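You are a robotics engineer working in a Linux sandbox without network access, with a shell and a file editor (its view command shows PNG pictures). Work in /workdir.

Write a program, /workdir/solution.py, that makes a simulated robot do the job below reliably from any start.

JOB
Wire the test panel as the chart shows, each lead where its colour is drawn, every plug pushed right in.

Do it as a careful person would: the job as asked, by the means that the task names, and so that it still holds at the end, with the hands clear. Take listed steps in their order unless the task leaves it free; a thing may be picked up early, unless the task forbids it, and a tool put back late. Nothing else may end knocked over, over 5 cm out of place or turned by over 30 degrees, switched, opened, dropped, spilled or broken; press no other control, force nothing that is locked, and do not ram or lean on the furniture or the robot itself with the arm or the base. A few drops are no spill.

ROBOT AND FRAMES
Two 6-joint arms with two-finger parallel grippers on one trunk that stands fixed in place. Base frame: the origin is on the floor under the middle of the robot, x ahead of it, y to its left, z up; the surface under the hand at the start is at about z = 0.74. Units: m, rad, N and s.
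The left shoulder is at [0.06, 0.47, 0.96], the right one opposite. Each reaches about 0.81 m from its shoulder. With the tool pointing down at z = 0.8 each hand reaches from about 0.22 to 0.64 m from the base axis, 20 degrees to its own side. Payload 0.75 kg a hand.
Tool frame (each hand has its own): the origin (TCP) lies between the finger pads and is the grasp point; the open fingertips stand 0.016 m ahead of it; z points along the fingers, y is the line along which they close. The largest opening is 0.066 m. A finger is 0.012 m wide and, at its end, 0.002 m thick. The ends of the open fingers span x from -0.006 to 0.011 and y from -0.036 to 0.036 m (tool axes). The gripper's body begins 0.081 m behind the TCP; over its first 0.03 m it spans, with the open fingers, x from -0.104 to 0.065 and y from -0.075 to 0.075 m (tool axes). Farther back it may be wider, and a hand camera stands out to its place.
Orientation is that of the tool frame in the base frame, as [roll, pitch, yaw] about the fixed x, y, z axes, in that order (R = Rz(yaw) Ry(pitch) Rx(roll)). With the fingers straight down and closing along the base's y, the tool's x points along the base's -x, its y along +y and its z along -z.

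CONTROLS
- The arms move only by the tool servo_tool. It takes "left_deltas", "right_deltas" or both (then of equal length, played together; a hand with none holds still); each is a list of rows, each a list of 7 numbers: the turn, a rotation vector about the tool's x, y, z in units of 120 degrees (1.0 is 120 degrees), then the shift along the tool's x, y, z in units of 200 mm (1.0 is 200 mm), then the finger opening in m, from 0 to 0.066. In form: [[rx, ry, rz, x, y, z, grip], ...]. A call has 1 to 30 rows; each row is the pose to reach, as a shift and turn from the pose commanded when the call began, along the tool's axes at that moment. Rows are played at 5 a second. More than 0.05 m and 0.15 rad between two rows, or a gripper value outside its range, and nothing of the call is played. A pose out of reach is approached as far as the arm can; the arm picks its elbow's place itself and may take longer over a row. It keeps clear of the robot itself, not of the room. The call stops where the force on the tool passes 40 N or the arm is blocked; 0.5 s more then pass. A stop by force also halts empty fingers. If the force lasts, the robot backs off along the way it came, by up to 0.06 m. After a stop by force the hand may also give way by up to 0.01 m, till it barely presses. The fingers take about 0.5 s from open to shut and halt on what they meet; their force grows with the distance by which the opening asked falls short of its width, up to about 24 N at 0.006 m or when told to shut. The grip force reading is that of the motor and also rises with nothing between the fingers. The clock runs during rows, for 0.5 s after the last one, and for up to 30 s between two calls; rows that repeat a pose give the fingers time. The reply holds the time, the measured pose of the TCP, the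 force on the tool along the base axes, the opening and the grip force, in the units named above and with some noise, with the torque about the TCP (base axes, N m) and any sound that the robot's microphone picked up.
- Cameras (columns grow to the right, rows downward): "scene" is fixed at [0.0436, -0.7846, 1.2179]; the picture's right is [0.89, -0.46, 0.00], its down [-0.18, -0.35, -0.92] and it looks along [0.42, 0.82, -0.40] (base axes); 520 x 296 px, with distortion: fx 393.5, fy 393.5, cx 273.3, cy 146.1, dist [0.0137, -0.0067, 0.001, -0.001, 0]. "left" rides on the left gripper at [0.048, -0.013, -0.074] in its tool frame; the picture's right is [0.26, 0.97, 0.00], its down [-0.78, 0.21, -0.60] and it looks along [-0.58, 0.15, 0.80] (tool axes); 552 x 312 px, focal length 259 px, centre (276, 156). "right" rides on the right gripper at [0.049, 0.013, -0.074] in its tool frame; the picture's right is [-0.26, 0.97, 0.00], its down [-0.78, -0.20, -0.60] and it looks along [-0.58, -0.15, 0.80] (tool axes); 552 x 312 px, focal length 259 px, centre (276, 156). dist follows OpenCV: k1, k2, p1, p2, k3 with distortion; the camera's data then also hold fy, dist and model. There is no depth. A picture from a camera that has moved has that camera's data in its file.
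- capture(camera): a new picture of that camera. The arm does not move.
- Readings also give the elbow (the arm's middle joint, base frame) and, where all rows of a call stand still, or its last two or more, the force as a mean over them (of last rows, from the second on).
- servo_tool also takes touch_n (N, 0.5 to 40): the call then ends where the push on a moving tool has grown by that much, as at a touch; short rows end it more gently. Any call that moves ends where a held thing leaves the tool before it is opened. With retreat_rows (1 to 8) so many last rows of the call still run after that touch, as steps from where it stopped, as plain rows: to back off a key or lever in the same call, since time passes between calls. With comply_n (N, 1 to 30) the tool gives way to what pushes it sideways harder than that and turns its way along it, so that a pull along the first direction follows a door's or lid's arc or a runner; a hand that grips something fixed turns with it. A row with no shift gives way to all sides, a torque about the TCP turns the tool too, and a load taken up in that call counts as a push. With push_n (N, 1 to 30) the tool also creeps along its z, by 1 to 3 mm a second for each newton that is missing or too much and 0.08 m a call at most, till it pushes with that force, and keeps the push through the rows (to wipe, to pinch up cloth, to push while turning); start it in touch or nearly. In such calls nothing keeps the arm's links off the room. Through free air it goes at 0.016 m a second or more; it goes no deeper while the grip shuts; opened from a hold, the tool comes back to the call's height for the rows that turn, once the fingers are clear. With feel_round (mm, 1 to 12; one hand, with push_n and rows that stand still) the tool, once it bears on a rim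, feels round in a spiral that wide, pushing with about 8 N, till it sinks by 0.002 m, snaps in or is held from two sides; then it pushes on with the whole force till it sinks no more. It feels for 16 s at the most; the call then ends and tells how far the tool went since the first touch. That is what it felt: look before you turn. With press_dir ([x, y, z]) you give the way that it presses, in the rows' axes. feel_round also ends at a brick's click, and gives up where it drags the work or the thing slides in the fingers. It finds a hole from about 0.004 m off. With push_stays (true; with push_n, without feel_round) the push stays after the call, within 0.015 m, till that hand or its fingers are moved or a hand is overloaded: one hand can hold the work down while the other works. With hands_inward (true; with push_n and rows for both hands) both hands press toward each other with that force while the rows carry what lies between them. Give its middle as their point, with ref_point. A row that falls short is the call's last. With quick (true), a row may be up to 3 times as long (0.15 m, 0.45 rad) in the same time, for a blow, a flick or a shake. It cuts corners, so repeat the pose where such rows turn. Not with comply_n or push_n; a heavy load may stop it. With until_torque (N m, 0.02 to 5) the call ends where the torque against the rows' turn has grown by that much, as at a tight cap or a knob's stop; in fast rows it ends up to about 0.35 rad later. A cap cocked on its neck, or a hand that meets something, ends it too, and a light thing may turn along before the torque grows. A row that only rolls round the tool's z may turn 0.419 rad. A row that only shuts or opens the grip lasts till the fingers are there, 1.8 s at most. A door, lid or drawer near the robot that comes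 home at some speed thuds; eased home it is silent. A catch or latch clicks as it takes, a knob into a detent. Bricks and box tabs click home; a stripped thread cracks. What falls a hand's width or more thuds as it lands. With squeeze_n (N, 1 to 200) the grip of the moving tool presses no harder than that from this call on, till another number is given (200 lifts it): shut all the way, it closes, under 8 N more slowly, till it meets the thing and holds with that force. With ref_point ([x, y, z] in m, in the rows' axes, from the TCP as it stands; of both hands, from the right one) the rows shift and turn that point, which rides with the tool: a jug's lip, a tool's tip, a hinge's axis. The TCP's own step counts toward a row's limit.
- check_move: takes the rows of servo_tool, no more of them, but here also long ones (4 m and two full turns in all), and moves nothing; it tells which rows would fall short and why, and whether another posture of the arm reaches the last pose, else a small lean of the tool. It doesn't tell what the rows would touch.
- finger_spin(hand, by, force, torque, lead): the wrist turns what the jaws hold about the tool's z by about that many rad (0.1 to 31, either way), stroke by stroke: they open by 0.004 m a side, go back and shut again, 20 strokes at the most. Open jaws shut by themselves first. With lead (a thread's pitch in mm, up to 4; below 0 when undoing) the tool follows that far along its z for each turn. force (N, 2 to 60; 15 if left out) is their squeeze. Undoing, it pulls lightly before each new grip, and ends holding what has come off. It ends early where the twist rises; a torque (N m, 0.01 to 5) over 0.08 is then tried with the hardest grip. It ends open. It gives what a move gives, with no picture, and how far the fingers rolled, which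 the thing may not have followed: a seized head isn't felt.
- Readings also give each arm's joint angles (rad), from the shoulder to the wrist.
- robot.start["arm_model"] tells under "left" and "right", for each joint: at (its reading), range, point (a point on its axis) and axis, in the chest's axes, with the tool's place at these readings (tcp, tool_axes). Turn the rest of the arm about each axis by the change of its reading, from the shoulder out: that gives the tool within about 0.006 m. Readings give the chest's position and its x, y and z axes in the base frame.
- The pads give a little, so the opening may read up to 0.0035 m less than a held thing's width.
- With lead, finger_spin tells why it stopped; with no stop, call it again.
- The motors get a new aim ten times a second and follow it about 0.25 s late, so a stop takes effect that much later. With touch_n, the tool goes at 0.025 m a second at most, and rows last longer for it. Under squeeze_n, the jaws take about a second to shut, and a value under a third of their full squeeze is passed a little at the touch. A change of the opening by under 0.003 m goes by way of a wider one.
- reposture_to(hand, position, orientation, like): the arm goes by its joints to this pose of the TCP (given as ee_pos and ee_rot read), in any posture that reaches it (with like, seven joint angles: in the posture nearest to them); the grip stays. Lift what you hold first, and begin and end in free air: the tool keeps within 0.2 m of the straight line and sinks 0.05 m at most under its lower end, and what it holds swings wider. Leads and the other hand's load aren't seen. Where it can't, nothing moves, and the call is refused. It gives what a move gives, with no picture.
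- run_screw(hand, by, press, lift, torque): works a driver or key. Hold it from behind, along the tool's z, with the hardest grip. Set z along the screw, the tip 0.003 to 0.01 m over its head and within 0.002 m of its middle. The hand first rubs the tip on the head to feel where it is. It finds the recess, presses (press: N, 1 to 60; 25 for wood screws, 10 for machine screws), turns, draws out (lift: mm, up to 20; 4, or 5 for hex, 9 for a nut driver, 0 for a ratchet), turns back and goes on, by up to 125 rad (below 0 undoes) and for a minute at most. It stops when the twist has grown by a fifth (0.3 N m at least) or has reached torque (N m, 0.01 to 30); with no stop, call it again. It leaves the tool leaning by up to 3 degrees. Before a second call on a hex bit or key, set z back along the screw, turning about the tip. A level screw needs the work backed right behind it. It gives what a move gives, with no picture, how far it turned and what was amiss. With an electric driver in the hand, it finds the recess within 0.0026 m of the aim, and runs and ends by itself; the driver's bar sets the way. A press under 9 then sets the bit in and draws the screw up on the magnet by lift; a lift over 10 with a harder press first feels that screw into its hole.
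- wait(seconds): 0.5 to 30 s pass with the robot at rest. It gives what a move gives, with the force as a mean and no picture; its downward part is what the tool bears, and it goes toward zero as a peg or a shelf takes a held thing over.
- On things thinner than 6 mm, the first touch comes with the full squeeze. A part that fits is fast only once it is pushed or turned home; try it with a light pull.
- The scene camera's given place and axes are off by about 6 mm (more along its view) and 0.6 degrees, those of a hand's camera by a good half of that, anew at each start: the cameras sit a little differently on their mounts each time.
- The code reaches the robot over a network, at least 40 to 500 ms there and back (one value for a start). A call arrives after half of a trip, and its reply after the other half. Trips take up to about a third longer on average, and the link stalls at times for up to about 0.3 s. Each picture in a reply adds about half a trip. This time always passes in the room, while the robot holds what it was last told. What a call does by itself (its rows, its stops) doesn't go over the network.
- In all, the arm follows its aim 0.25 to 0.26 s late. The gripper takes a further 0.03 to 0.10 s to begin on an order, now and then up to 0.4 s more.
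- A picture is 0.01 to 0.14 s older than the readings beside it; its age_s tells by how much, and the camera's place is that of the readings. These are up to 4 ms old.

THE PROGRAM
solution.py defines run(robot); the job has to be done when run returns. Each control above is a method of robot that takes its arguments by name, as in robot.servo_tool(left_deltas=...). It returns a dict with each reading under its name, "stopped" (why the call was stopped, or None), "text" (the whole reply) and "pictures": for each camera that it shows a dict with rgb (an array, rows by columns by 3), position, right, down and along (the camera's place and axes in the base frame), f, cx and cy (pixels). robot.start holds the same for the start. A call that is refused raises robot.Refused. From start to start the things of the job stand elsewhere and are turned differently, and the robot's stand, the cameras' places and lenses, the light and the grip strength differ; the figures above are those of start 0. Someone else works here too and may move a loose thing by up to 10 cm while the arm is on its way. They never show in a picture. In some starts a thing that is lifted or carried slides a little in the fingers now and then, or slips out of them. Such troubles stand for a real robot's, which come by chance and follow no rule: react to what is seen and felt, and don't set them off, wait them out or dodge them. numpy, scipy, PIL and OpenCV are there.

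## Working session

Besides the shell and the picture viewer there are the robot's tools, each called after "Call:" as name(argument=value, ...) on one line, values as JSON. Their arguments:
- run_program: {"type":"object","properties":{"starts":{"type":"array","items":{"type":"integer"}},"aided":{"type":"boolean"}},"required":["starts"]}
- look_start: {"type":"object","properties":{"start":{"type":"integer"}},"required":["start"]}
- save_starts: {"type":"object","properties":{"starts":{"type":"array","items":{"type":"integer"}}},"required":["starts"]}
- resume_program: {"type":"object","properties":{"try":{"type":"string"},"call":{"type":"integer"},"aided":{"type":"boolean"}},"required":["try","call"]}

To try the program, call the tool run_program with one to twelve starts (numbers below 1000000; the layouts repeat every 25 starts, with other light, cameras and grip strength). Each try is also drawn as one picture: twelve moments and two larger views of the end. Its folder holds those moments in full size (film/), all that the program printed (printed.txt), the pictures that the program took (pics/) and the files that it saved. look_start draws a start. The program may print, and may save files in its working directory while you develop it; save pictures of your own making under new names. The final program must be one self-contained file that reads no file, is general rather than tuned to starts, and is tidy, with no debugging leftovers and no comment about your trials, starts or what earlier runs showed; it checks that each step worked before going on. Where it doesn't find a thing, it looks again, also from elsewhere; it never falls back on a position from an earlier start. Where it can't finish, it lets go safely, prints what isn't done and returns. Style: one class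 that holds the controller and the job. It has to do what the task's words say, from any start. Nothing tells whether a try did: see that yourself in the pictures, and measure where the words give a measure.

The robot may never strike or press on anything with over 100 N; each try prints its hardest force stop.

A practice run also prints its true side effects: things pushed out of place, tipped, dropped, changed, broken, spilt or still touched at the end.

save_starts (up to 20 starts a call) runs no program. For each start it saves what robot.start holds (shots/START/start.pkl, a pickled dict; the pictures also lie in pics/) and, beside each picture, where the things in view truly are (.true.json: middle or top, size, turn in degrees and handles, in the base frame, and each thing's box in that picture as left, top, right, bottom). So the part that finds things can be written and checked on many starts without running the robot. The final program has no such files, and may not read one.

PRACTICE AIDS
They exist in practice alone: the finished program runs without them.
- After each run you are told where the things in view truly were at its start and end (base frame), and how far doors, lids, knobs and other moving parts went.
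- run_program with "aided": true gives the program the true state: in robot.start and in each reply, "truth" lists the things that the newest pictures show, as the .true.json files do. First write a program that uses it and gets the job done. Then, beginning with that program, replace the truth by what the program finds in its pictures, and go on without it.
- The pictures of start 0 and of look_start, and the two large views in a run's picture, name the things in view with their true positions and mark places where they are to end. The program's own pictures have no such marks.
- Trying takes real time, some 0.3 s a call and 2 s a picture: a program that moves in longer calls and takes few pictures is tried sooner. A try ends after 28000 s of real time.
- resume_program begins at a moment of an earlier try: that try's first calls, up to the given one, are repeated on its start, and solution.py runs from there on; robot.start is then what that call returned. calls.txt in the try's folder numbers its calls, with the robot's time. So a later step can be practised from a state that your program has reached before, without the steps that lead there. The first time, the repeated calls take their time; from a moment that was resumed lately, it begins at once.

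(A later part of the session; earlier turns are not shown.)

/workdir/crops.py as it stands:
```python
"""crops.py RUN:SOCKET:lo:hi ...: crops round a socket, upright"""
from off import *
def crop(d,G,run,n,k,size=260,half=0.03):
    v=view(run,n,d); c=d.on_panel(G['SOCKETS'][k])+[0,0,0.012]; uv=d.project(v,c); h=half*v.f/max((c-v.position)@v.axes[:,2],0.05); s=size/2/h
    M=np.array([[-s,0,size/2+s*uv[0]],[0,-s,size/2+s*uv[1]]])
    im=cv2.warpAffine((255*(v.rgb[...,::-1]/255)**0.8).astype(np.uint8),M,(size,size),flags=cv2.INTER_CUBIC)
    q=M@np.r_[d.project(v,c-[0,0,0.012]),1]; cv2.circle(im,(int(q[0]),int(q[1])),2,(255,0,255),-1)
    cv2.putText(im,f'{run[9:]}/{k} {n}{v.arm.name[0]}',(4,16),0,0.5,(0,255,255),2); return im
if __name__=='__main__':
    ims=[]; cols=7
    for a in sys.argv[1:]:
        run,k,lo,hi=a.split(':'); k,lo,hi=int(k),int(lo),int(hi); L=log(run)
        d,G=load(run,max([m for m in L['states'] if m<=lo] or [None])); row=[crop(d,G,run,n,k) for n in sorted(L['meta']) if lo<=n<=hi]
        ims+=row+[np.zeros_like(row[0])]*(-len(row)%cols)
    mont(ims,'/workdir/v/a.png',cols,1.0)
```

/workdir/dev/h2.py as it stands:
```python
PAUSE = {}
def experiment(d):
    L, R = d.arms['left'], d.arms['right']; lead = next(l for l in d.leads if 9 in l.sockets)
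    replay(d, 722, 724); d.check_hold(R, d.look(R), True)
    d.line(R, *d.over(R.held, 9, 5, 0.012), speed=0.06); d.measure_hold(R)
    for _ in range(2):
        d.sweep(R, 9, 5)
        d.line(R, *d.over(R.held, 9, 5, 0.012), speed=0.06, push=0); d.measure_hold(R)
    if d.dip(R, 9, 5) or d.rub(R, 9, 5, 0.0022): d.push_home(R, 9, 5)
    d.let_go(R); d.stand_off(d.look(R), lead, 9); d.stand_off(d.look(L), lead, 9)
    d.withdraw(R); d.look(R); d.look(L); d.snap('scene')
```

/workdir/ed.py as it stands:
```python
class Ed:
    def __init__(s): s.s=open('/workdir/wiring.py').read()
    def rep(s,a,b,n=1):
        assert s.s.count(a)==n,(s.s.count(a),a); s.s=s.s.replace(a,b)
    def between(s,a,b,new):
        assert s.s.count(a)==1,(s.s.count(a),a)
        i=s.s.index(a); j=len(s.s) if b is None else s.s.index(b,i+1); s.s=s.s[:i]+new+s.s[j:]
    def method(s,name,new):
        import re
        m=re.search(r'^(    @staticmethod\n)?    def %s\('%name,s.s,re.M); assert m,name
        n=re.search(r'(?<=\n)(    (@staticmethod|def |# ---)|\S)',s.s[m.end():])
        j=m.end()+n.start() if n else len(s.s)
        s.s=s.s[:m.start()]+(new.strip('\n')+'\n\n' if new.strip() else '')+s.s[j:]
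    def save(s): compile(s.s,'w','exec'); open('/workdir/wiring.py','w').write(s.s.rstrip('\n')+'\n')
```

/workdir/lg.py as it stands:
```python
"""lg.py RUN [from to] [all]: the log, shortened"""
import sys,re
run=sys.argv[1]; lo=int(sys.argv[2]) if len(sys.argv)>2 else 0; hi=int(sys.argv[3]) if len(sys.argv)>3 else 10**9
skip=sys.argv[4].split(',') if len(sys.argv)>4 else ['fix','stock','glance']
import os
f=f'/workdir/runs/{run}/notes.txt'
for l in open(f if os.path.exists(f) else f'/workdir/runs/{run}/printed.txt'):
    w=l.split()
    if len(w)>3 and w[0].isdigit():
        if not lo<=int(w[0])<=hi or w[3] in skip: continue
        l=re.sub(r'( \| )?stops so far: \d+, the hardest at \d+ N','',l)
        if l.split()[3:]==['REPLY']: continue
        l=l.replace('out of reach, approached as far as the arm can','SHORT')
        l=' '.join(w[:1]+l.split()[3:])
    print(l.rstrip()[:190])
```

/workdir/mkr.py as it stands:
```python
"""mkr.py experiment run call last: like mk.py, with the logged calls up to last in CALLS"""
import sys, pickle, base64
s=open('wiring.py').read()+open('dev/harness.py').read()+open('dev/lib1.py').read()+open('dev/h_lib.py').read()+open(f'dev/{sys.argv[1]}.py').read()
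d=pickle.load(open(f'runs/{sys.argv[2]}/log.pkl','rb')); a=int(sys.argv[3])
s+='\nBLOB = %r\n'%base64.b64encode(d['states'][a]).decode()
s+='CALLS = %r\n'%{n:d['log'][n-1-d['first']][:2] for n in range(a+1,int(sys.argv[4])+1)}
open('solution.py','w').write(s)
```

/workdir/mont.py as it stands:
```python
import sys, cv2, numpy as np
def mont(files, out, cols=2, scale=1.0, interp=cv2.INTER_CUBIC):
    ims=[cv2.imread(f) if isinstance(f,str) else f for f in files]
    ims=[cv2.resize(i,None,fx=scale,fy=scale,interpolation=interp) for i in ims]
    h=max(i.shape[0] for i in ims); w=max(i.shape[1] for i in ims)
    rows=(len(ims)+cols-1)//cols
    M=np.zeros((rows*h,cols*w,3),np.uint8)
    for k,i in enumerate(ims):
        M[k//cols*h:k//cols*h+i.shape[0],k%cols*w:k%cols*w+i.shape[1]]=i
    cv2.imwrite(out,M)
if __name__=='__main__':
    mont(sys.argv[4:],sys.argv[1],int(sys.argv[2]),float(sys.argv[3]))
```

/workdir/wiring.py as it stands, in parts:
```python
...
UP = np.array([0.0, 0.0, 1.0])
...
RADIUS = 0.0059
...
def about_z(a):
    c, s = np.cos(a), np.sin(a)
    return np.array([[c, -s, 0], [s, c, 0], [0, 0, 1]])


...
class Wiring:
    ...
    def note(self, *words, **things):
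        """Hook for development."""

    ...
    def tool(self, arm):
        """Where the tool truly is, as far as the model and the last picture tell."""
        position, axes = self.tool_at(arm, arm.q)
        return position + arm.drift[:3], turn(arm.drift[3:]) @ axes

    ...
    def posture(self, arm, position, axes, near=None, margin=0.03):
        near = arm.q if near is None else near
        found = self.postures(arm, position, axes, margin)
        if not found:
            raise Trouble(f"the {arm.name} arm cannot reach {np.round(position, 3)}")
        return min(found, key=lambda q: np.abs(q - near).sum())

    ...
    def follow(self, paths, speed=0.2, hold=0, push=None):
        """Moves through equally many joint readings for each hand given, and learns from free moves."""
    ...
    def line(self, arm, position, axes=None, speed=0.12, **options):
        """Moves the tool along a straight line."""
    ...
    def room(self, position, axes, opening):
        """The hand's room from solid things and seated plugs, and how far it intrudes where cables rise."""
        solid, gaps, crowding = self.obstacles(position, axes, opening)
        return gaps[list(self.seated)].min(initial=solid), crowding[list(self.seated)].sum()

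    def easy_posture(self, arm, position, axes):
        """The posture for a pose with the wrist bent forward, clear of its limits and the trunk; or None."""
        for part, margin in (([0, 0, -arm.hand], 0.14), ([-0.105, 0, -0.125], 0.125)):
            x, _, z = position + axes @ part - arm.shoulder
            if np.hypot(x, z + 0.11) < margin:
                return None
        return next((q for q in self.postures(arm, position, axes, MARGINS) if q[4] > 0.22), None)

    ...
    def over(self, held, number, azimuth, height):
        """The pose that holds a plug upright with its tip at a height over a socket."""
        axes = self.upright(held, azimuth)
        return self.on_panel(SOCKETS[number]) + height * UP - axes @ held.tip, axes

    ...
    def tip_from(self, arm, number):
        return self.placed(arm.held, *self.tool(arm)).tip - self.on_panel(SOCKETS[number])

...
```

```bash
cd /workdir; python lg.py 044_start34 0 9999 few | cut -c1-140;  python off.py 044_start34 3 1.0 722-999
```

```text
725 fix right 8 8 [-0.2738 -0.4394 0.0391] [-0.0381 0.0561 0.0362] 0.2424
725 hold right [28.3 0.4 31.8] 50.22 [0.5374] 0.9075 was [26.5 0.3 28.3] 50.57 0.6855 9.425
727 fix right 7 7 [0.171 -0.7105 0.0631] [0.1342 0.0133 0.0051] 0.1884
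728 fix left 13 13 [-0.6126 0.0927 -0.6742] [-0.0079 0.005 -0.0116] 0.1478
728 hold right [28.2 0.1 32.5] 49.72 [0.3907] 0.4751 was [28.3 0.4 31.8] 50.22 0.5807 0.7047
728 hold left [25.5 -0.2 29.9] 49.52 [0.4693] 0.9325 was [23.1 -0 29.3] 49.03 0.8423 6.652
728 stereo [27.9 -0.1 34] 49.67 [0.2789 0.3891] moved [-0.4 -0.5 2.1]
729 skim [-0.3854 -1.489 -1.187]
730 skim [-0.3514 -0.9378 -0.984]
731 skim [-0.5 4.9 8.3]
732 skim [-5.8 0 -0.2]
733 skim [-10 -6 -0.2]
734 skim [-3.6 -15.8 -0.2]
735 skim [8.7 -15.4 3.8]
736 skim [21.5 -5.6 4.7]
737 skim [18 9.7 3.3]
738 skim [4.5 17.2 2.3]
739 skim [-7.2 15.1 -0.1]
740 skim [-20.2 4.5 -0.1]
741 skim [-19.4 -12.3 2.3]
742 skim [-5.7 -23.1 0.2]
743 skim [7.4 -17.7 4.4]
744 skim [19 -6.6 4.6]
745 skim [-1.8 -0.4 1.2]
745 swept
747 fix right 11 11 [-0.4549 -1.027 0.0456] [0.1468 -0.0675 0.22] 0.2749
748 fix left 12 13 [-0.629 -0.1207 -0.8575] [-0.0101 0.0097 -0.0249] 0.2659
748 hold right [28 0.1 33.1] 50.3 [0.4901] 0.469 was [27.9 -0.1 34] 49.67 0.6704 0.9349
748 hold left [25.5 -0.2 30.1] 49.81 [0.5647] 0.9291 was [25.5 -0.2 29.9] 49.52 0.9364 0.2872
748 stereo [27.5 -0 34.3] 49.5 [0.4435 0.3398] moved [-0.3384 0.0632 0.3564]
749 skim [0.3 -0.3 3.8]
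750 skim [0.8 0.3 4.2]
751 skim [-0.8 3.5 1.7]
752 skim [-3.9 0.5 -0]
753 skim [-9.5 -5.6 0.1]
754 skim [-7.9 -11.4 -0.1]
755 skim [11.5 -14.3 12.2]
756 skim [21 -7.7 1.9]
757 skim [19.6 8 1.5]
758 skim [10.7 9.2 -0.1]
759 skim [-9.2 14.7 -0]
760 skim [-20.5 4 0.2]
761 skim [-18.4 -13.6 0.3]
762 skim [-5.6 -23.3 1.3]
763 skim [8.5 -16.8 7.5]
764 skim [20.6 -6.4 5.5]
765 skim [0.1 -3.5 -0.2]
765 swept
767 fix right 11 11 [-0.3761 -0.4894 -0.2514] [0.0051 -0.0645 0.0295] 0.2485
768 fix left 12 12 [0.0368 0.0112 -0.5468] [-0.0477 0.073 -0.0363] 0.1867
768 hold right [27.9 -0 34.2] 50.73 [0.4733] 0.4765 was [27.5 -0 34.3] 49.5 0.6639 0.8361
768 hold left [25.5 -0.1 30.3] 49.86 [0.5391] 0.9323 was [25.5 -0.2 29.9] 49.52 0.912 0.5044
768 stereo [27.8 0.1 33.9] 50.06 [0.4443 0.322] moved [0.2577 0.07 -0.4033]
773 hover [1.2 1.1 5.5] 0.7277 1.1
774 dip [-1 0.6 -5.6] [-6.1, -12.5, 5.0]
776 fix right 7 8 [-0.3793 -0.6364 -0.0542] [0.0479 -0.17 0.0419] 0.3075
776 hold right [27.8 -0 33.2] 49.21 [0.5485] 0.6437 was [27.8 0.1 33.9] 50.06 0.806 0.7702
776 push 0 [-0.2 0.2 -8.9] [1.2, 10.8, 0.5]
777 push 3 [-0.5 0.7 -10.7] [2.5, 11.2, 3.7]
778 REPLY heard: snap
778 push 7 [0 0.7 -16.4] [-6.3, -9.6, 19.1]
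779 push 11 [0 0.7 -16.4] [-3.4, -5.4, 15.8]
783 fix right 6 6 [0.1473 -0.0678 -0.6453] [0.024 -0.0967 -0.1208] 0.1116
783 SEAT 9 True -0.75 15.06 15.05
784 fix left 12 13 [-0.3112 -0.0788 -0.6204] [-0.0318 0.0261 -0.0296] 0.2192
784 SEAT 9 True -1.75 13.52 13.1
784 withdraw right 1 1 [-0.0551 -0.0183 0.039] [0.1673 0.0089 -0.9859]
786 fix right 9 9 [-0.7352 0.106 -0.0754] [0.0276 -0.0375 -0.1467] 0.1434
787 fix left 15 15 [-0.3056 -0.2137 0.1027] [0.0883 -0.0005 -0.0557] 0.155
```

```bash
cd /workdir; tail -1 runs/044_start34/notes.txt; ls -la --time-style=full-iso runs/044_start34/ | head -12; python - <<'EOF'
from ed import Ed
e=Ed()
e.method('sweep','''
    def sweep(self, arm, number, azimuth):
        """Bends cables away from a socket, wiping the pin's tip round it as widely as there is room."""
        centre, axes = self.over(arm.held, number, azimuth, -0.0005)
        least, start = min(self.room(centre, axes, 2 * RADIUS)[0], 0.002), 16 * self.random.random()
        path = []
        for step, widest in enumerate(np.r_[0.007, np.linspace(0.007, 0.022, 16), [0.022] * 18]):
            goals = centre + np.linspace(widest, 0.007, 8)[:, None] * about_z((start + step) * np.pi / 8)[:, 0]
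            goal = next((goal for goal in goals if self.easy_posture(arm, goal, axes) is not None
                         and self.room(goal, axes, 2 * RADIUS)[0] >= least), goals[-1])
            path.append(self.posture(arm, goal + 0.006 * UP * (step == 0), axes))
        for k in range(0, len(path), 4):
            self.follow({arm.name: path[k:k + 4]}, push=0.5)
            self.note("skim", 1000 * self.tip_from(arm, number), self.reply[arm.name + "_ft_force"])
        self.line(arm, self.tool(arm)[0] + 0.008 * UP, speed=0.05, push=0)
        self.note("swept")
''')
e.rep('''# The height over the face at which a pin's tip still meets a cable that lies on it.
SKIM = 0.002
''','')
e.save()
EOF
sed -i 's/range(2)/range(3)/' dev/h2.py; python mkr.py h2 042_start34 721 741
```

```text
 787  1700   286 fix left 15 15 [-0.3056 -0.2137 0.1027] [0.0883 -0.0005 -0.0557] 0.155
total 6808
drwxr-xr-x  4 agent agent    4096 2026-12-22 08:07:26.010566990 +0000 .
drwxr-xr-x 97 agent agent    4096 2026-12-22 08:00:58.774553644 +0000 ..
-rw-r--r--  1 agent agent   17636 1970-01-01 00:00:00.000000000 +0000 calls.txt
drwxr-xr-x  2 agent agent    4096 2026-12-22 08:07:25.978566989 +0000 film
-rw-r--r--  1 agent agent 1043792 1970-01-01 00:00:00.000000000 +0000 film.png
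-rw-r--r--  1 agent agent 4840988 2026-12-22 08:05:49.442705086 +0000 log.pkl
-rw-r--r--  1 agent agent    4035 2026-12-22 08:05:47.942563610 +0000 notes.txt
drwxr-xr-x  2 agent agent    4096 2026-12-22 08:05:49.415626206 +0000 pics
-rw-r--r--  1 agent agent       0 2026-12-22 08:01:00.133190302 +0000 printed.txt
-rw-r--r--  1 agent agent 1041378 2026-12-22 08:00:58.786926574 +0000 solution.py
```

Call:
resume_program(try="runs/042_start34", call=721)

```text
start 34: the program ran to its end; ended at 1713 s after 67 calls; force stops 0; side effects: purple lead a is still touched; white lead is still touched; picture: runs/045_start34/film.png
truly, at the start (base frame, m): red test lead middle [0.37, -0.236, 0.754]; red test plug middle [0.35, -0.14, 0.757], turned -97.0 degrees; red test plug middle [0.39, -0.14, 0.757], turned -86.0 degrees; orange test lead middle [0.45, 0.376, 0.754]; orange test plug middle [0.43, 0.28, 0.757], turned -96.0 degrees; orange test plug middle [0.47, 0.28, 0.757], turned -84.0 degrees; yellow test lead middle [0.292, 0.034, 0.754]; yellow test plug middle [0.272, 0.13, 0.757], turned -72.0 degrees; yellow test plug middle [0.312, 0.13, 0.757], turned -106.0 degrees; black test lead middle [0.53, -0.236, 0.754]; black test plug middle [0.51, -0.14, 0.757], turned -106.0 degrees; black test plug middle [0.55, -0.14, 0.757], turned -57.0 degrees; pink test lead middle [0.29, 0.376, 0.754]; pink test plug middle [0.27, 0.28, 0.757], turned -116.0 degrees; pink test plug middle [0.31, 0.28, 0.757], turned -57.0 degrees; blue test lead middle [0.53, 0.376, 0.754]
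truly, at the end (base frame, m): red test lead middle [0.512, 0.129, 0.857]; red test plug middle [0.467, 0.082, 0.803], turned -145.0 degrees; red test plug middle [0.457, 0.138, 0.803], turned 162.0 degrees; orange test lead middle [0.532, 0.024, 0.836]; orange test plug middle [0.473, 0.045, 0.803], turned -1.0 degrees; orange test plug middle [0.482, -0.012, 0.803], turned 61.0 degrees; yellow test lead middle [0.465, -0.099, 0.829]; yellow test plug middle [0.433, -0.058, 0.803], turned 155.0 degrees; yellow test plug middle [0.488, -0.049, 0.803], turned -98.0 degrees; black test lead middle [0.428, 0.133, 0.814]; black test plug middle [0.396, 0.166, 0.803], turned -131.0 degrees; black test plug middle [0.451, 0.176, 0.803], turned 100.0 degrees; pink test lead middle [0.42, 0.039, 0.835]; pink test plug middle [0.402, 0.129, 0.803], turned 168.0 degrees; pink test plug middle [0.372, -0.03, 0.803], turned -21.0 degrees; blue test lead middle [0.435, 0.003, 0.854]
```

```bash
cd /workdir; tail -1 runs/045_start34/notes.txt; python lg.py 045_start34 0 9999 few,fix,hold | cut -c1-140;  python crops.py 045_start34:9:722:999
```

```text
 787  1710   363 fix left 11 13 [-0.4226 -0.0414 -0.2074] [0.1144 0.0563 0.066] 0.3225
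728 stereo [27.9 -0 33.9] 49.77 [0.2756 0.3928] moved [-0.4 -0.5 2.1]
729 skim [5.8 3.5 -0.3] [9.4, 15.4, -0.7]
730 skim [-6.6 -4.1 -0.4] [7.5, 15.8, -1.7]
731 skim [-2.5 -13.5 -0.5] [-4.2, -8.3, 3.4]
732 skim [20.7 2.7 -0.8] [-7.9, -14.6, 4.9]
733 skim [1.3 16.5 -0.4] [6.5, 12.5, -0.5]
734 skim [-19.9 -1.2 -0.3] [5.5, 14.6, -1.1]
735 skim [-1 -16.2 -0.7] [-6.6, -12.4, 5.6]
736 skim [21.8 1.5 -0.8] [-7.1, -15.5, 4.5]
737 skim [8.4 12.9 -0.8] [-6.6, -15.9, 3.6]
738 swept
741 stereo [29.4 0 31.5] 54.48 [0.359 0.3339] moved [1.6 0.1 -2.5]
742 skim [7.6 4.1 -0.5] [-3.9, -13.4, 4.0]
743 skim [-9.1 -3.2 -0.2] [6.8, 14.6, -2.1]
744 skim [0.7 -14.9 -0.8] [-5.4, -9.2, 3.7]
745 skim [19.9 2.4 -0.8] [-6.1, -14.0, 3.9]
746 skim [3.6 18.1 -0.6] [2.6, 4.6, -1.7]
747 skim [-19.7 -0.4 -0.5] [5.2, 14.5, -2.7]
748 skim [0.8 -14.9 -0.8] [-6.2, -13.0, 6.3]
749 skim [23 1.6 -0.8] [-6.5, -14.7, 4.7]
750 skim [9.8 14.2 -0.8] [6.8, 13.7, -1.4]
751 swept
754 stereo [30.8 -0.1 29.2] 59.15 [0.4705 0.3554] moved [1.3 -0.2 -2.3]
755 skim [-3.7 2.3 -0.5] [6.1, 14.4, -2.5]
756 skim [-8.4 -7 -0.2] [3.9, 14.1, -2.1]
757 skim [15.6 -5 -0.3] [-5.8, -12.3, 4.7]
758 skim [5.5 14.7 -0.1] [-2.0, -5.6, -0.2]
759 skim [-15.4 5.5 -0.1] [6.7, 15.5, -2.5]
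760 skim [-14.1 -13.3 -0.3] [4.3, 16.6, -3.6]
761 skim [16.2 -5.1 -0.4] [-6.7, -11.7, 4.8]
762 skim [16.3 9.6 -0.1] [-4.5, -14.1, 4.5]
763 skim [-7.5 9.2 -0.1] [8.2, 14.9, -0.8]
764 swept
767 stereo [31.3 0.1 27.8] 60.94 [0.5471 0.3949] moved [0.5496 0.2037 -1.379]
773 hover [0.9 2.1 5.8] 0.7894 1.25
774 dip [-0.5 0.6 -3.6] [-4.4, -11.3, 3.4]
776 push 0 [0.1 0.6 -4.3] [-2.8, -3.1, 6.1]
777 push 3 [-0.3 1 -10.8] [-2.1, -1.7, 8.4]
778 REPLY heard: snap
778 push 7 [-0.3 0.6 -15.9] [-6.1, -9.6, 15.1]
779 push 11 [-0.2 0.5 -15.9] [-0.8, -3.2, 11.5]
783 SEAT 9 True 0.5 16.41 16.41
784 SEAT 9 True -1.75 13.26 13.04
784 withdraw right 1 1 [-0.0525 -0.0031 0.0291] [0.1682 0.0104 -0.9857]
786 PANEL MOVED [-0.0249 -0.0159 0 0.1682] 10
```

```bash
cd /workdir; ls; ls dev; wc -l wiring.py solution.py; ls runs | tail -20
```

```text
crops.py
dev
dry.py
ed.py
hs.py
hw.py
ins.py
lg.py
mk.py
mkr.py
mont.py
off.py
pics
plot.py
pushes.py
runs
shots
sm.py
solution.py
st.py
start0
t.py
t2.py
tr.py
v
wiring.py
an_fing.py
an_fric.py
an_k.py
an_pose.py
an_pose2.py
base.py
e1.py
e10.py
e11.py
e12.py
e13.py
e14.py
e15.py
e16.py
e17.py
e18.py
e19.py
e2.py
e20.py
e21.py
e3.py
e37.py
e4.py
e5.py
e6.py
e7.py
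e8.py
e9.py
h1.py
h1_t.py
h2.py
h_lib.py
harness.py
job.py
lib1.py
meas1.py
poses.pkl
rings.py
series.pkl
t1.py
t2.py
t3.py
t4.py
t5.py
t_ik.py
tail.py
wiring_024.py
wiring_033.py
wiring_036.py
wiring_037.py
wiring_039.py
wiring_040.py
wiring_041.py
wiring_042.py
   2211 wiring.py
   2387 solution.py
   4598 total
041_start3
041_start4
041_start5
041_start7
041_start9
042_start27
042_start28
042_start31
042_start33
042_start34
042_start37
042_start39
042_start41
042_start43
042_start46
042_start47
042_start48
043_start34
044_start34
045_start34
```

```bash
cd /workdir; sed -n 1,420p wiring.py
```

```text
"""Wires the test panel as its chart shows, using the two hand cameras."""
from contextlib import suppress
from itertools import islice, product
from types import SimpleNamespace

import cv2
import numpy as np
from scipy.linalg import block_diag
from scipy.optimize import least_squares
from scipy.spatial import cKDTree
from scipy.spatial.transform import Rotation

HANDS = ("left", "right")
UP = np.array([0.0, 0.0, 1.0])
JOINTS = [0, 1, 3, 4, 5, 6]
OPEN = 0.066
EASY = np.array([0, 0, 0, 0, 1, 0])
MARGINS = np.array([0.15, 0.1, 0.15, 0.15, 0.15, 0.15])

# The panel, in its own frame: x away from its front, y to the left, z = 0 on its face.
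SOCKETS = np.array([[0.056 * row, 0.038 * k, 0.0]
                    for row, ks in ((1, (3, 2, 0.5, -0.5, -2, -3)),
                                    (0, (3, 2, 1, 0, -1, -2, -3)),
                                    (-1, (3, 2, 0, -2, -3))) for k in ks])
RING = 0.0075
FACE = np.array([0.088, 0.142])
PANEL_HEIGHT = 0.042
TEXEL = 0.0005
# The space kept free for the chart behind the panel: its front at the face's level, half width, top.
CHART = (0.135, 0.19, 0.19)

# A plug, by the distance from the tip of its pin.
PIN, BARREL, PLUG = 0.0155, 0.042, 0.052
RADIUS = 0.0059
MIDDLE = (PIN + BARREL) / 2
# Points of its outline: distance from the tip, radius, angle round the axis, end (or 0), weight.
OUTLINE = np.array(
    [[s, r, side * np.pi / 2, 0, weight] for side in (-1, 1) for s, r, weight in
     [(s, RADIUS, 1.0) for s in np.linspace(PIN + 0.002, BARREL - 0.002, 8)]
     + [(s, 0.0018, 0.4) for s in (0.005, 0.009, 0.013)]
     + [(BARREL + 0.01 * s, 0.0039 - 0.0012 * s, 0.6) for s in (0.25, 0.55, 0.85)]]
    + [[s, RADIUS - 0.0002, angle, end, 1.0] for s, end in ((PIN, -1), (BARREL, 1))
       for angle in (-1.05, -0.85, -0.65, 0.65, 0.85, 1.05)]
    + [[PIN, RADIUS - 0.0002, angle, -1, 0.7] for angle in (-0.45, 0.45)]
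    + [[0.0, 0.0004, angle, -1, 1.0] for angle in (-0.3, 0.3)])

# The outline of an open finger's end in the tool frame.
FINGER = np.array([[0.016, 0.0504, -0.02], [0.0091, 0.0332, 0.016],
                   [-0.0008, 0.0329, 0.0155], [-0.0133, 0.0362, -0.02]])

# The hand's parts, each from one cross-section to another: x from, x to, y from, y to, z.
FINGER_PARTS = [((-0.001, 0.009, 0, 0.002, 0.016), (-0.025, 0.027, 0.003, 0.021, -0.045)),
                ((-0.025, 0.025, 0.004, 0.022, -0.056), (-0.02, 0.02, 0.006, 0.026, -0.08))]
BODY_PARTS = [((-0.023, 0.023, -0.075, 0.075, -0.081), (-0.023, 0.023, -0.075, 0.075, -0.103)),
              ((-0.03, 0.03, -0.025, 0.025, -0.12), (-0.03, 0.03, -0.03, 0.03, -0.22)),
              ((-0.098, -0.055, -0.026, 0.026, -0.095), (-0.105, -0.06, -0.026, 0.026, -0.125)),
              ((0.047, 0.062, -0.022, 0.022, -0.073), (0.05, 0.065, -0.022, 0.022, -0.092))]
# The place between the pads where a barrel is held, and the openings used round a plug.
PINCH = np.array([0.004, 0.0, 0.0098])
AROUND, CLEAR = 0.03, 0.022
# How far from a plug the hand first stops to look at it.
APPROACH = 0.045
# The angle in degrees between plug and fingers at which a straight cable grazes the gripper's motor.
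GRAZING = 44
# The range of that angle in which a plug can be put into a socket.
USABLE = (20, 63)
# The height over the panel's face at which the hands clear the cables.
ABOVE = 0.15
# The cost of a way that is barred.
BARRED = 20
# How far apart the rear ends of a lead's plugs may be held.
SPAN = 0.22

# How far each joint's command leads its reading: at rest, and more or less while it turns.
LEAD = np.array([0.0, -0.006, 0.0, -0.002, -0.002, 0.0, 0.002, 0.0125, 0.007, 0.004, 0.004, 0.002])
LEAD_SPREAD = np.array([0.001, 0.004, 0.003, 0.006, 0.004, 0.006, 0.001, 0.003, 0.002, 0.002, 0.002, 0.001])
# How far each joint gives way under a torque, in rad per N m.
SOFTNESS = np.array([0.006, 0.0065, 0.004, 0.008, 0.008, 0.008])
# Spread of the joint offsets, the wrist's flex and the camera's mount.
CALIBRATION = np.array([0.025, 0.008, 0.008, 0.06, 0.05, 0.05, 0.012, 0.015, 0.003]
                       + [0.004] * 3 + [0.005] * 3)


def unit(v):
    return v / np.linalg.norm(v, axis=-1, keepdims=True)


def turn(vector):
    return cv2.Rodrigues(np.asarray(vector, float))[0]


def turn_of(matrix):
    return Rotation.from_matrix(matrix).as_rotvec()


def about_z(a):
    c, s = np.cos(a), np.sin(a)
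    return np.array([[c, -s, 0], [s, c, 0], [0, 0, 1]])


def about_y(a):
    c, s = np.cos(a), np.sin(a)
    return np.array([[c, 0, s], [0, 1, 0], [-s, 0, c]])


def leaning(azimuth, tilt, camera_up=False):
    """Tool axes with the fingers tilted from straight down toward an azimuth (degrees)."""
    axes = about_z(np.radians(azimuth)) @ about_y(np.pi - np.radians(tilt))
    return axes @ about_z(np.pi) if camera_up else axes


def sample(image, uv):
    """Bilinear samples of an image at an array of pixel places."""
    flat = np.asarray(uv, np.float32).reshape(-1, 2)
    count = len(flat)
    flat = np.pad(flat, ((0, -count % 256), (0, 0))).reshape(-1, 256, 2)
    out = cv2.remap(image, flat, None, cv2.INTER_LINEAR, borderMode=cv2.BORDER_REPLICATE)
    return out.reshape((-1,) + image.shape[2:])[:count].reshape(uv.shape[:-1] + image.shape[2:])


def skin(parts):
    """Points about a centimetre apart on the surface of parts of the hand."""
    points = []
    for first, last in np.array(parts):
        levels = int(abs(last[4] - first[4]) / 0.011) + 2
        for level, (x0, x1, y0, y1, z) in enumerate(np.linspace(first, last, levels)):
            xs, ys = (np.linspace(a, b, int((b - a) / 0.012) + 2) for a, b in ((x0, x1), (y0, y1)))
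            points += [(x, y, z) for x in xs for y in ys
                       if level == 0 or x in (xs[0], xs[-1]) or y in (ys[0], ys[-1])]
    return np.array(points)


class Trouble(Exception):
    """A step did not work out."""


class Wiring:
    def __init__(self, robot):
        self.robot = robot
        self.reply = robot.start
        self.arms = {hand: self.describe_arm(hand) for hand in HANDS}
        self.panel = None
        self.chart = None
        self.texture = None
        self.marks = None
        self.leads = []
        self.seated = {}
        self.snaps = 0
        self.random = np.random.default_rng(0)
        self.skins = skin(FINGER_PARTS), skin(BODY_PARTS)

    def mark(self, name):
        """Hook for development."""

    def note(self, *words, **things):
        """Hook for development."""

    # ------------------------------------------------------------------ arm model

    def describe_arm(self, hand):
        start = self.robot.start
        model = start["arm_model"][hand]
        points = np.array(model["point"])
        upper = points[3] - points[1]
        arm = SimpleNamespace(
            name=hand, side=-model["axis"][0][2], limits=np.array(model["range"])[JOINTS].T,
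            shoulder=points[1] + np.round(start["chest position"], 3),
            upper=np.linalg.norm(upper), fore=np.linalg.norm(points[5] - points[3]),
            hand=np.linalg.norm(model["tcp"] - points[5]),
            bend=np.arctan2(np.cross(UP, upper) @ model["axis"][1], upper[2]) - model["at"][1],
            calibration=np.zeros(len(CALIBRATION)), spread=np.diag(CALIBRATION ** 2),
            lead=LEAD.copy(), lead_spread=np.diag(LEAD_SPREAD ** 2), drift=np.zeros(6), grip=OPEN,
            white=np.ones(3, np.float32), held=None, colour=None, stops=0)
        position, axes = self.reading(arm)
        picture = start["pictures"][hand]
        arm.mount = (axes.T @ (picture["position"] - position), axes.T @ self.camera_axes(picture))
        arm.q = np.array(model["at"])[JOINTS]
        arm.command = (position, axes)
        return arm

    def reading(self, arm):
        return (np.array(self.reply[arm.name + "_ee_pos"]),
                Rotation.from_euler("xyz", self.reply[arm.name + "_ee_rot"]).as_matrix())

    @staticmethod
    def camera_axes(picture):
        u, _, v = np.linalg.svd(np.array([picture[k] for k in ("right", "down", "along")]).T)
        return u @ v

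    @staticmethod
    def links(arm, q):
        """Elbow, wrist and TCP, and the axes of the forearm, the wrist and the tool."""
        waist = about_z(-arm.side * q[0])
        fore = waist @ about_y(q[1] + q[2])
        wrist = fore @ about_z(-arm.side * q[3])
        tool = wrist @ about_y(q[4]) @ about_z(-arm.side * q[5])
        elbow = arm.shoulder + arm.upper * (waist @ about_y(q[1] + arm.bend))[:, 2]
        centre = elbow + arm.fore * fore[:, 2]
        return elbow, centre, centre + arm.hand * tool[:, 2], fore, wrist, tool

    def forward(self, arm, q):
        links = self.links(arm, q)
        return links[2], links[5]

    @staticmethod
    def inverse(arm, position, axes):
        """The joint angles of both wrist postures for a pose; none if it is too far."""
        reach = position - arm.hand * axes[:, 2] - arm.shoulder
        cosine = (reach @ reach - arm.upper ** 2 - arm.fore ** 2) / (2 * arm.upper * arm.fore)
        if abs(cosine) > 1:
            return []
        fold = np.arccos(cosine)
        waist = np.arctan2(reach[1], reach[0])
        lift = (np.arctan2(np.hypot(reach[0], reach[1]), reach[2])
                - np.arctan2(arm.fore * np.sin(fold), arm.upper + arm.fore * cosine))
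        w = (about_z(waist) @ about_y(lift + fold)).T @ axes
        return [np.array([-arm.side * waist, lift - arm.bend, fold + arm.bend,
                          -arm.side * np.arctan2(f * w[1, 2], f * w[0, 2]),
                          f * np.arccos(np.clip(w[2, 2], -1, 1)),
                          -arm.side * np.arctan2(f * w[2, 1], -f * w[2, 0])]) for f in (1, -1)]

    def joint_error(self, arm, q, calibration):
        """True minus read joint angles: offsets, and the wrist's flex under the hand's weight."""
        _, _, _, fore, wrist, tool = self.links(arm, q)
        torque = np.cross(0.08 * tool[:, 2] - 0.01 * tool[:, 0], -8.3 * UP)
        load = np.array([-arm.side * fore[:, 2], wrist[:, 1], -arm.side * tool[:, 2]]) @ torque
        return calibration[:6] + np.r_[0, 0, 0, calibration[6:9] * load]

    def tool_at(self, arm, q, calibration=None):
        calibration = arm.calibration if calibration is None else calibration
        return self.forward(arm, q + self.joint_error(arm, q, calibration))

    @staticmethod
    def camera_mount(arm, calibration=None):
        calibration = arm.calibration if calibration is None else calibration
        return arm.mount[0] + calibration[9:12], turn(calibration[12:]) @ arm.mount[1]

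    def camera_at(self, arm, q, calibration=None):
        position, axes = self.tool_at(arm, q, calibration)
        offset, mounting = self.camera_mount(arm, calibration)
        return position + axes @ offset, axes @ mounting

    def tool(self, arm):
        """Where the tool truly is, as far as the model and the last picture tell."""
        position, axes = self.tool_at(arm, arm.q)
        return position + arm.drift[:3], turn(arm.drift[3:]) @ axes

    def postures(self, arm, position, axes, margin=0.1):
        """Joint readings at which the tool truly has this pose."""
        found = []
        for true in self.inverse(arm, position - arm.drift[:3], turn(-arm.drift[3:]) @ axes):
            q = true - self.joint_error(arm, true, arm.calibration)
            q = true - self.joint_error(arm, q, arm.calibration)
            if (q > arm.limits[0] + margin).all() and (q < arm.limits[1] - margin).all() \
                    and q[2] > 0.45:
                found.append(q)
        return found

    def posture(self, arm, position, axes, near=None, margin=0.03):
        near = arm.q if near is None else near
        found = self.postures(arm, position, axes, margin)
        if not found:
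            raise Trouble(f"the {arm.name} arm cannot reach {np.round(position, 3)}")
        return min(found, key=lambda q: np.abs(q - near).sum())

    # --------------------------------------------------------------------- motion

    def call(self, name, **arguments):
        try:
            reply = getattr(self.robot, name)(**arguments)
        except self.robot.Refused as refusal:
            raise Trouble(f"the robot refused a step: {refusal}") from refusal
        self.snaps += ("snap" in str(reply.get("heard"))) - ("pop" in str(reply.get("heard")))
        if name != "capture":
            self.reply = reply
            for arm in self.arms.values():
                coarse = np.array(reply[arm.name + "_joint angles"])[JOINTS]
                arm.q = self.joints_of(arm, *self.reading(arm), coarse)
        return reply

    def joints_of(self, arm, position, axes, near, within=0.1):
        found = [q for q in self.inverse(arm, position, axes) if np.abs(q - near).max() < within]
        return found[0] if found else near

    def other(self, arm):
        return next(other for other in self.arms.values() if other is not arm)

    def play(self, poses, **options):
        """Commands lists of poses, given by hand, in one call."""
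        arms = [self.arms[hand] for hand in poses]
        for arm in arms:
            position, axes = arm.command
            options[arm.name + "_deltas"] = [
                [float(v) for v in np.r_[turn_of(axes.T @ r) / np.radians(120),
                                         axes.T @ (p - position) / 0.2, arm.grip]]
                for p, r in poses[arm.name]]
        reply = self.call("servo_tool", **options)
        for arm in arms:
            arm.command = poses[arm.name][-1]
        if reply["stopped"]:
            for arm in self.arms.values():
                arm.command = self.reading(arm)
                arm.stops += self.other(arm).name not in reply["stopped"]
            raise Trouble("an arm was stopped")
        if any("out of reach" in key for key in reply):
            for arm in arms:
                self.settle(arm)
            raise Trouble("an arm did not get to its goal")

    def settle(self, arm):
        """Commands an arm afresh to where it is, or a little away from the trunk, after a call that fell short."""
        here, axes = arm.command = self.forward(arm, arm.q + arm.lead[:6])
        for away in (0, 0.015, 0.03):
            position = here + [away, 0, away]
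            with suppress(Trouble):
                self.call("reposture_to", hand=arm.name, position=position.tolist(),
                          orientation=Rotation.from_matrix(axes).as_euler("xyz").tolist(),
                          like=self.reply[arm.name + "_joint angles"])
                arm.command = (position, axes)
                return

    def aims(self, arm, path, push):
        """Joint commands that lead a path by the friction and by a push downward, and the last senses."""
        sense, moved_to, aims = np.zeros(6), arm.q, [self.joints_of(arm, *arm.command, arm.q, 1.0)]
        for q in path:
            moving = np.abs(q - moved_to) > 8e-4
            sense, moved_to = np.where(moving, np.sign(q - moved_to), sense), np.where(moving, q, moved_to)
            aims.append(q + arm.lead[:6] + sense * arm.lead[6:])
            if push:
                aims[-1] -= push * SOFTNESS * self.jacobian(arm, q, PINCH)[2]
        return np.array(aims), sense

    def rows_needed(self, arm, first, last, speed):
        for count in range(1, 200):
            part = [self.forward(arm, q) for q in np.linspace(first, last, count + 1)]
            if all(np.linalg.norm(a[0] - b[0]) < min(0.045, speed / 5 + 0.012)
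                   and np.trace(a[1].T @ b[1]) > 1 + 2 * np.cos(0.14) for a, b in zip(part, part[1:])):
                break
        return count

    def follow(self, paths, speed=0.2, hold=0, push=None):
        """Moves through equally many joint readings for each hand given, and learns from free moves."""
        arms = [self.arms[hand] for hand in paths]
        starts = [arm.q for arm in arms]
        aims, senses = zip(*(self.aims(arm, paths[arm.name], push) for arm in arms))
        rows = []
        for first, last in zip(np.stack(aims, axis=1), np.stack(aims, axis=1)[1:]):
            count = max(self.rows_needed(arm, a, b, speed) for arm, a, b in zip(arms, first, last))
            rows += list(np.linspace(first, last, count + 1)[1:])
        rows += [rows[-1]] * hold
        for part in np.array_split(rows, (len(rows) + 27) // 28):
            self.play({arm.name: [self.forward(arm, q) for q in part[:, k]] for k, arm in enumerate(arms)})
        if push is None:
            for arm, aim, sense, start in zip(arms, aims, senses, starts):
                self.learn_lead(arm, aim[-1] - arm.q, sense, np.abs(arm.q - start))

    def jacobian(self, arm, q, point=np.zeros(3)):
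        """How a point of the tool shifts and the tool turns with each joint."""
        position, axes = self.forward(arm, q)
        poses = [self.forward(arm, q + change) for change in 1e-5 * np.eye(6)]
        return np.array([np.r_[p - position + (r - axes) @ point, turn_of(r @ axes.T)] for p, r in poses]).T / 1e-5

    def learn_lead(self, arm, lead, sense, way):
        """Updates how far the commands must lead the joints from where a free move ended."""
        arm.lead_spread[:6, :6] += np.diag(LEAD_SPREAD[:6] ** 2) * min(0.01 + way.max(), 0.5)
        inverse = np.linalg.pinv(self.jacobian(arm, arm.q), 0.01)
        noise = inverse @ np.diag([0.0003] * 3 + [0.004] * 3) ** 2 @ inverse.T
        noise += np.diag(np.where((sense != 0) & (way > 0.0015), 0.001 + min(0.02 * way.max(), 0.004), 0.02) ** 2)
        model = np.c_[np.eye(6), np.diag(sense)]
        gain = arm.lead_spread @ model.T @ np.linalg.inv(model @ arm.lead_spread @ model.T + noise)
        arm.lead = arm.lead + gain @ np.clip(lead - model @ arm.lead, -0.02, 0.02)
        arm.lead_spread = arm.lead_spread - gain @ model @ arm.lead_spread

    def line(self, arm, position, axes=None, speed=0.12, **options):
        """Moves the tool along a straight line."""
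        here, now = self.tool(arm)
        twist = turn_of(now.T @ (now if axes is None else axes))
        count = int(max(np.linalg.norm(position - here) * 5 / speed,
                        np.linalg.norm(twist) / 0.1)) + 1
        path = [arm.q]
        for share in np.arange(1, count + 1) / count:
            path.append(self.posture(arm, here + share * (position - here),
                                     now @ turn(share * twist), path[-1]))
        self.follow({arm.name: path[1:]}, speed, **options)

    def swing(self, arm, q):
        """Moves by the joints, easing out at the end."""
        arm.drift = np.zeros(6)
        ease = min(0.5, 0.04 / max(np.abs(q - arm.q).max(), 1e-6))
        self.follow({arm.name: [q + (arm.q - q) * ease, q]})

    def set_grip(self, arm, opening, **options):
        arm.grip = opening
        self.play({arm.name: [arm.command]}, **options)
        return self.reply[arm.name + "_width"]

    # -------------------------------------------------------------------- cameras

    def look(self, arm):
        """Takes a picture, placed as well as the arm's model and the panel in it allow."""
        picture = self.call("capture", camera=arm.name)["pictures"][arm.name]
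        axes = self.camera_axes(picture) @ arm.mount[1].T
        arm.q = self.joints_of(arm, picture["position"] - axes @ arm.mount[0], axes, arm.q)
        rgb = np.ascontiguousarray(picture["rgb"], dtype=np.float32)
        view = SimpleNamespace(arm=arm, q=arm.q, rgb=rgb, grey=rgb.mean(axis=2), f=picture["f"],
                               centre=np.array([picture["cx"], picture["cy"]]) - 0.5, fixed=False,
                               opening=self.reply[arm.name + "_width"], misfit=None)
        view.smooth = cv2.GaussianBlur(rgb, (0, 0), 0.7)
        view.fingers = self.finger_mask(view).astype(np.float32)
        view.position, view.axes = self.camera_at(arm, arm.q)
        if self.texture is not None and (self.fix_on_panel(view) or self.follow_panel(view)
                                         or self.fix_by_few(view)):
            offset, mounting = self.camera_mount(arm)
            axes, model = view.axes @ mounting.T, self.tool_at(arm, arm.q)
            arm.drift = np.r_[view.position - axes @ offset - model[0], turn_of(axes @ model[1].T)]
            view.fixed = True
        return view

    @staticmethod
    def project(view, points, shift=None):
```

```bash
cd /workdir; grep -n "    def \|# ----" wiring.py | sed -n 30,200p
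```

```text
386:    def swing(self, arm, q):
392:    def set_grip(self, arm, opening, **options):
397:    # -------------------------------------------------------------------- cameras
399:    def look(self, arm):
420:    def project(view, points, shift=None):
428:    def rays(view, uv):
432:    def on_level(self, view, uv, height):
439:    def inside(view, uv, margin=0):
442:    def hand_view(self, view):
448:    def finger_mask(self, view):
462:    # ---------------------------------------------------------------------- panel
464:    def on_panel(self, points, panel=None):
468:    def floor(self, point):
473:    def find_rings(self, view):
493:    def match_layout(flat, pixels, slack, tolerance):
528:    def match_rings(self, view):
537:    def finger_outline(self, views):
560:    def calibrate(self, views):
566:        def residuals(x):
598:    def place_view(self, view, points, uv, spread, start=None):
613:    def face_points(self):
617:    def learn_texture(self, views):
646:    def match_marks(self, view, reach):
689:    def fix_on_panel(self, view):
716:    def agreeing_marks(self, view, reach, spread):
736:    def fix_by_few(self, view):
750:    def follow_panel(self, view):
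762:        def detail(image, scale):
790:    def park(self, arm):
797:    def look_from(self, arm, position, axes):
805:    def survey(self):
809:        def glance(arm, position, axes):
842:    # ---------------------------------------------------------------------- chart
844:    def learn_white(self, views):
857:    def chart_dots(self, view):
879:    def read_chart(self):
905:    def take_turn(self, hand):
912:    # ---------------------------------------------------------------------- plugs
914:    def outline(self, view, tip, axis):
937:    def outline_score(self, view, tip, axis, reach=1.5):
944:    def fit_plug(self, views, tip, axis, spread):
977:    def colour_gap(pixels, colour, darkest):
984:    def likeness(self, view, lead, shaded=True):
995:    def behind_panel(self, eye, points):
1001:    def hidden(self, view, points):
1008:    def find_bars(view, like):
1036:    def plug_merit(self, views, likes, middle, axis):
1050:    def open_ground(self, lead, points):
1061:    def find_plugs(self, views, lead):
1099:    def refine_plug(self, views, likes, middle, axis, shift, swing):
1110:    def fitted(self, views, likes, middle, axis, shift, swing):
1118:    def laid_flat(self, views, likes, plug):
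1134:    def trace_cable(self, views, lead, place):
1158:    def find_hanging(self, views, lead, place):
1176:    def views_of(self, target, hand=None):
1201:    def stations(self):
1208:    def take_stock(self):
1220:    def visits(places, place, within):
1223:    def locate(self, lead):
1245:    # ------------------------------------------------------------------- planning
1247:    def hand_points(self, opening):
1251:    def hand_tree(self, position, axes, opening, held=None):
1257:    def gap(self, tree, position, axes, opening):
1262:    def obstacles(self, position, axes, opening):
1279:    def room(self, position, axes, opening):
1284:    def easy_posture(self, arm, position, axes):
1293:    def strain(q):
1298:    def facing(arm, position, tilt, swivel=0):
1304:    def grasped(angle):
1310:    def angle_of(held):
1314:    def upright(held, azimuth):
1320:    def placed(held, position, axes):
1325:    def over(self, held, number, azimuth, height):
1330:    def ways_in(self, arm, held, number):
1350:    def costs_of(ways, filled):
1353:    def way_in(self, arm, held, number, chance=0.0):
1359:    def all_ways(self, numbers):
1363:    def share_out(self, lead, filled, ways):
1374:    def plan(self):
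1388:    def duties(self, arm, lead):
1392:    def choices(self, arm, lead, angles):
1399:    def cable_room(arm, plug, position, axes):
1406:    def best_grasp(self, plug, choices, tree=None, chance=0.0, like=None):
1436:    def lookout(self, arm, number, azimuth, shunned):
1472:    def within_reach(self, arm, position, axes):
1480:    def akin(self, arm, q, position, axes):
1488:    def shifted(self, arm, q, height, aside=0.0):
1493:    def blend(self, arm, first, last, count):
1508:    def route(self, stops):
1523:    def clearance(self, paths):
1533:    def travel(self, goals, height=ABOVE):
1548:    # ------------------------------------------------------------------- grasping
1550:    def holds(self, arm):
1556:    def hold_tone(self, view, tips, axes, colour):
1564:    def fit_hold(self, view, held, swing, slide, depth):
1580:    def check_hold(self, arm, view, doubt=False):
1586:        def shift(first, second):
1603:    def sight_again(self, plug, lead, views):
1623:    def take(self, grasp, plug, lead):
1650:    def shut(self, arm, held, lead):
1660:    def let_go(self, arm, opening=CLEAR):
1669:    def withdraw(self, arm, distance=0.06):
1684:    def pick_up(self, lead):
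1708:    def resting_places(self, arm, lead):
1738:    def lay_down(self, arm, lead):
1764:    def meeting_place(self):
1768:    def held_at(self, arm, position, tilt):
1776:    def beside(self, arm):
1780:    def come_level(self):
1800:    def hang(self, arm, shake):
1823:    def views_near(self, grasp, tree):
1844:    def take_hanging(self, holder, lead):
1872:    def unplug(self, lead, number):
1886:    def draw_out(self, arm, number, position, axes):
1910:    # ------------------------------------------------------------------ inserting
1912:    def measure_hold(self, arm):
1931:    def tip_from(self, arm, number):
1934:    def dip(self, arm, number, azimuth):
1949:    def sink(self, arm, number):
1957:    def circle(self, arm, position, axes, radii, turns, push):
1963:    def rub(self, arm, number, azimuth, radius):
1970:    def sweep(self, arm, number, azimuth):
1986:    def push_home(self, arm, number, azimuth):
2014:    def stand_off(self, view, lead, number):
2027:    def insert(self, arm, lead, number):
2068:    # ------------------------------------------------------------------------ job
2070:    def advance(self, lead):
2094:    def recover(self):
2110:    def connect(self, lead):
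2130:    def put_down(self, lead):
2143:    def bareness(self, view, number):
2155:    def inspect(self):
2169:    def prepare(self):
2182:    def wire(self):
2192:    def work(self):
```

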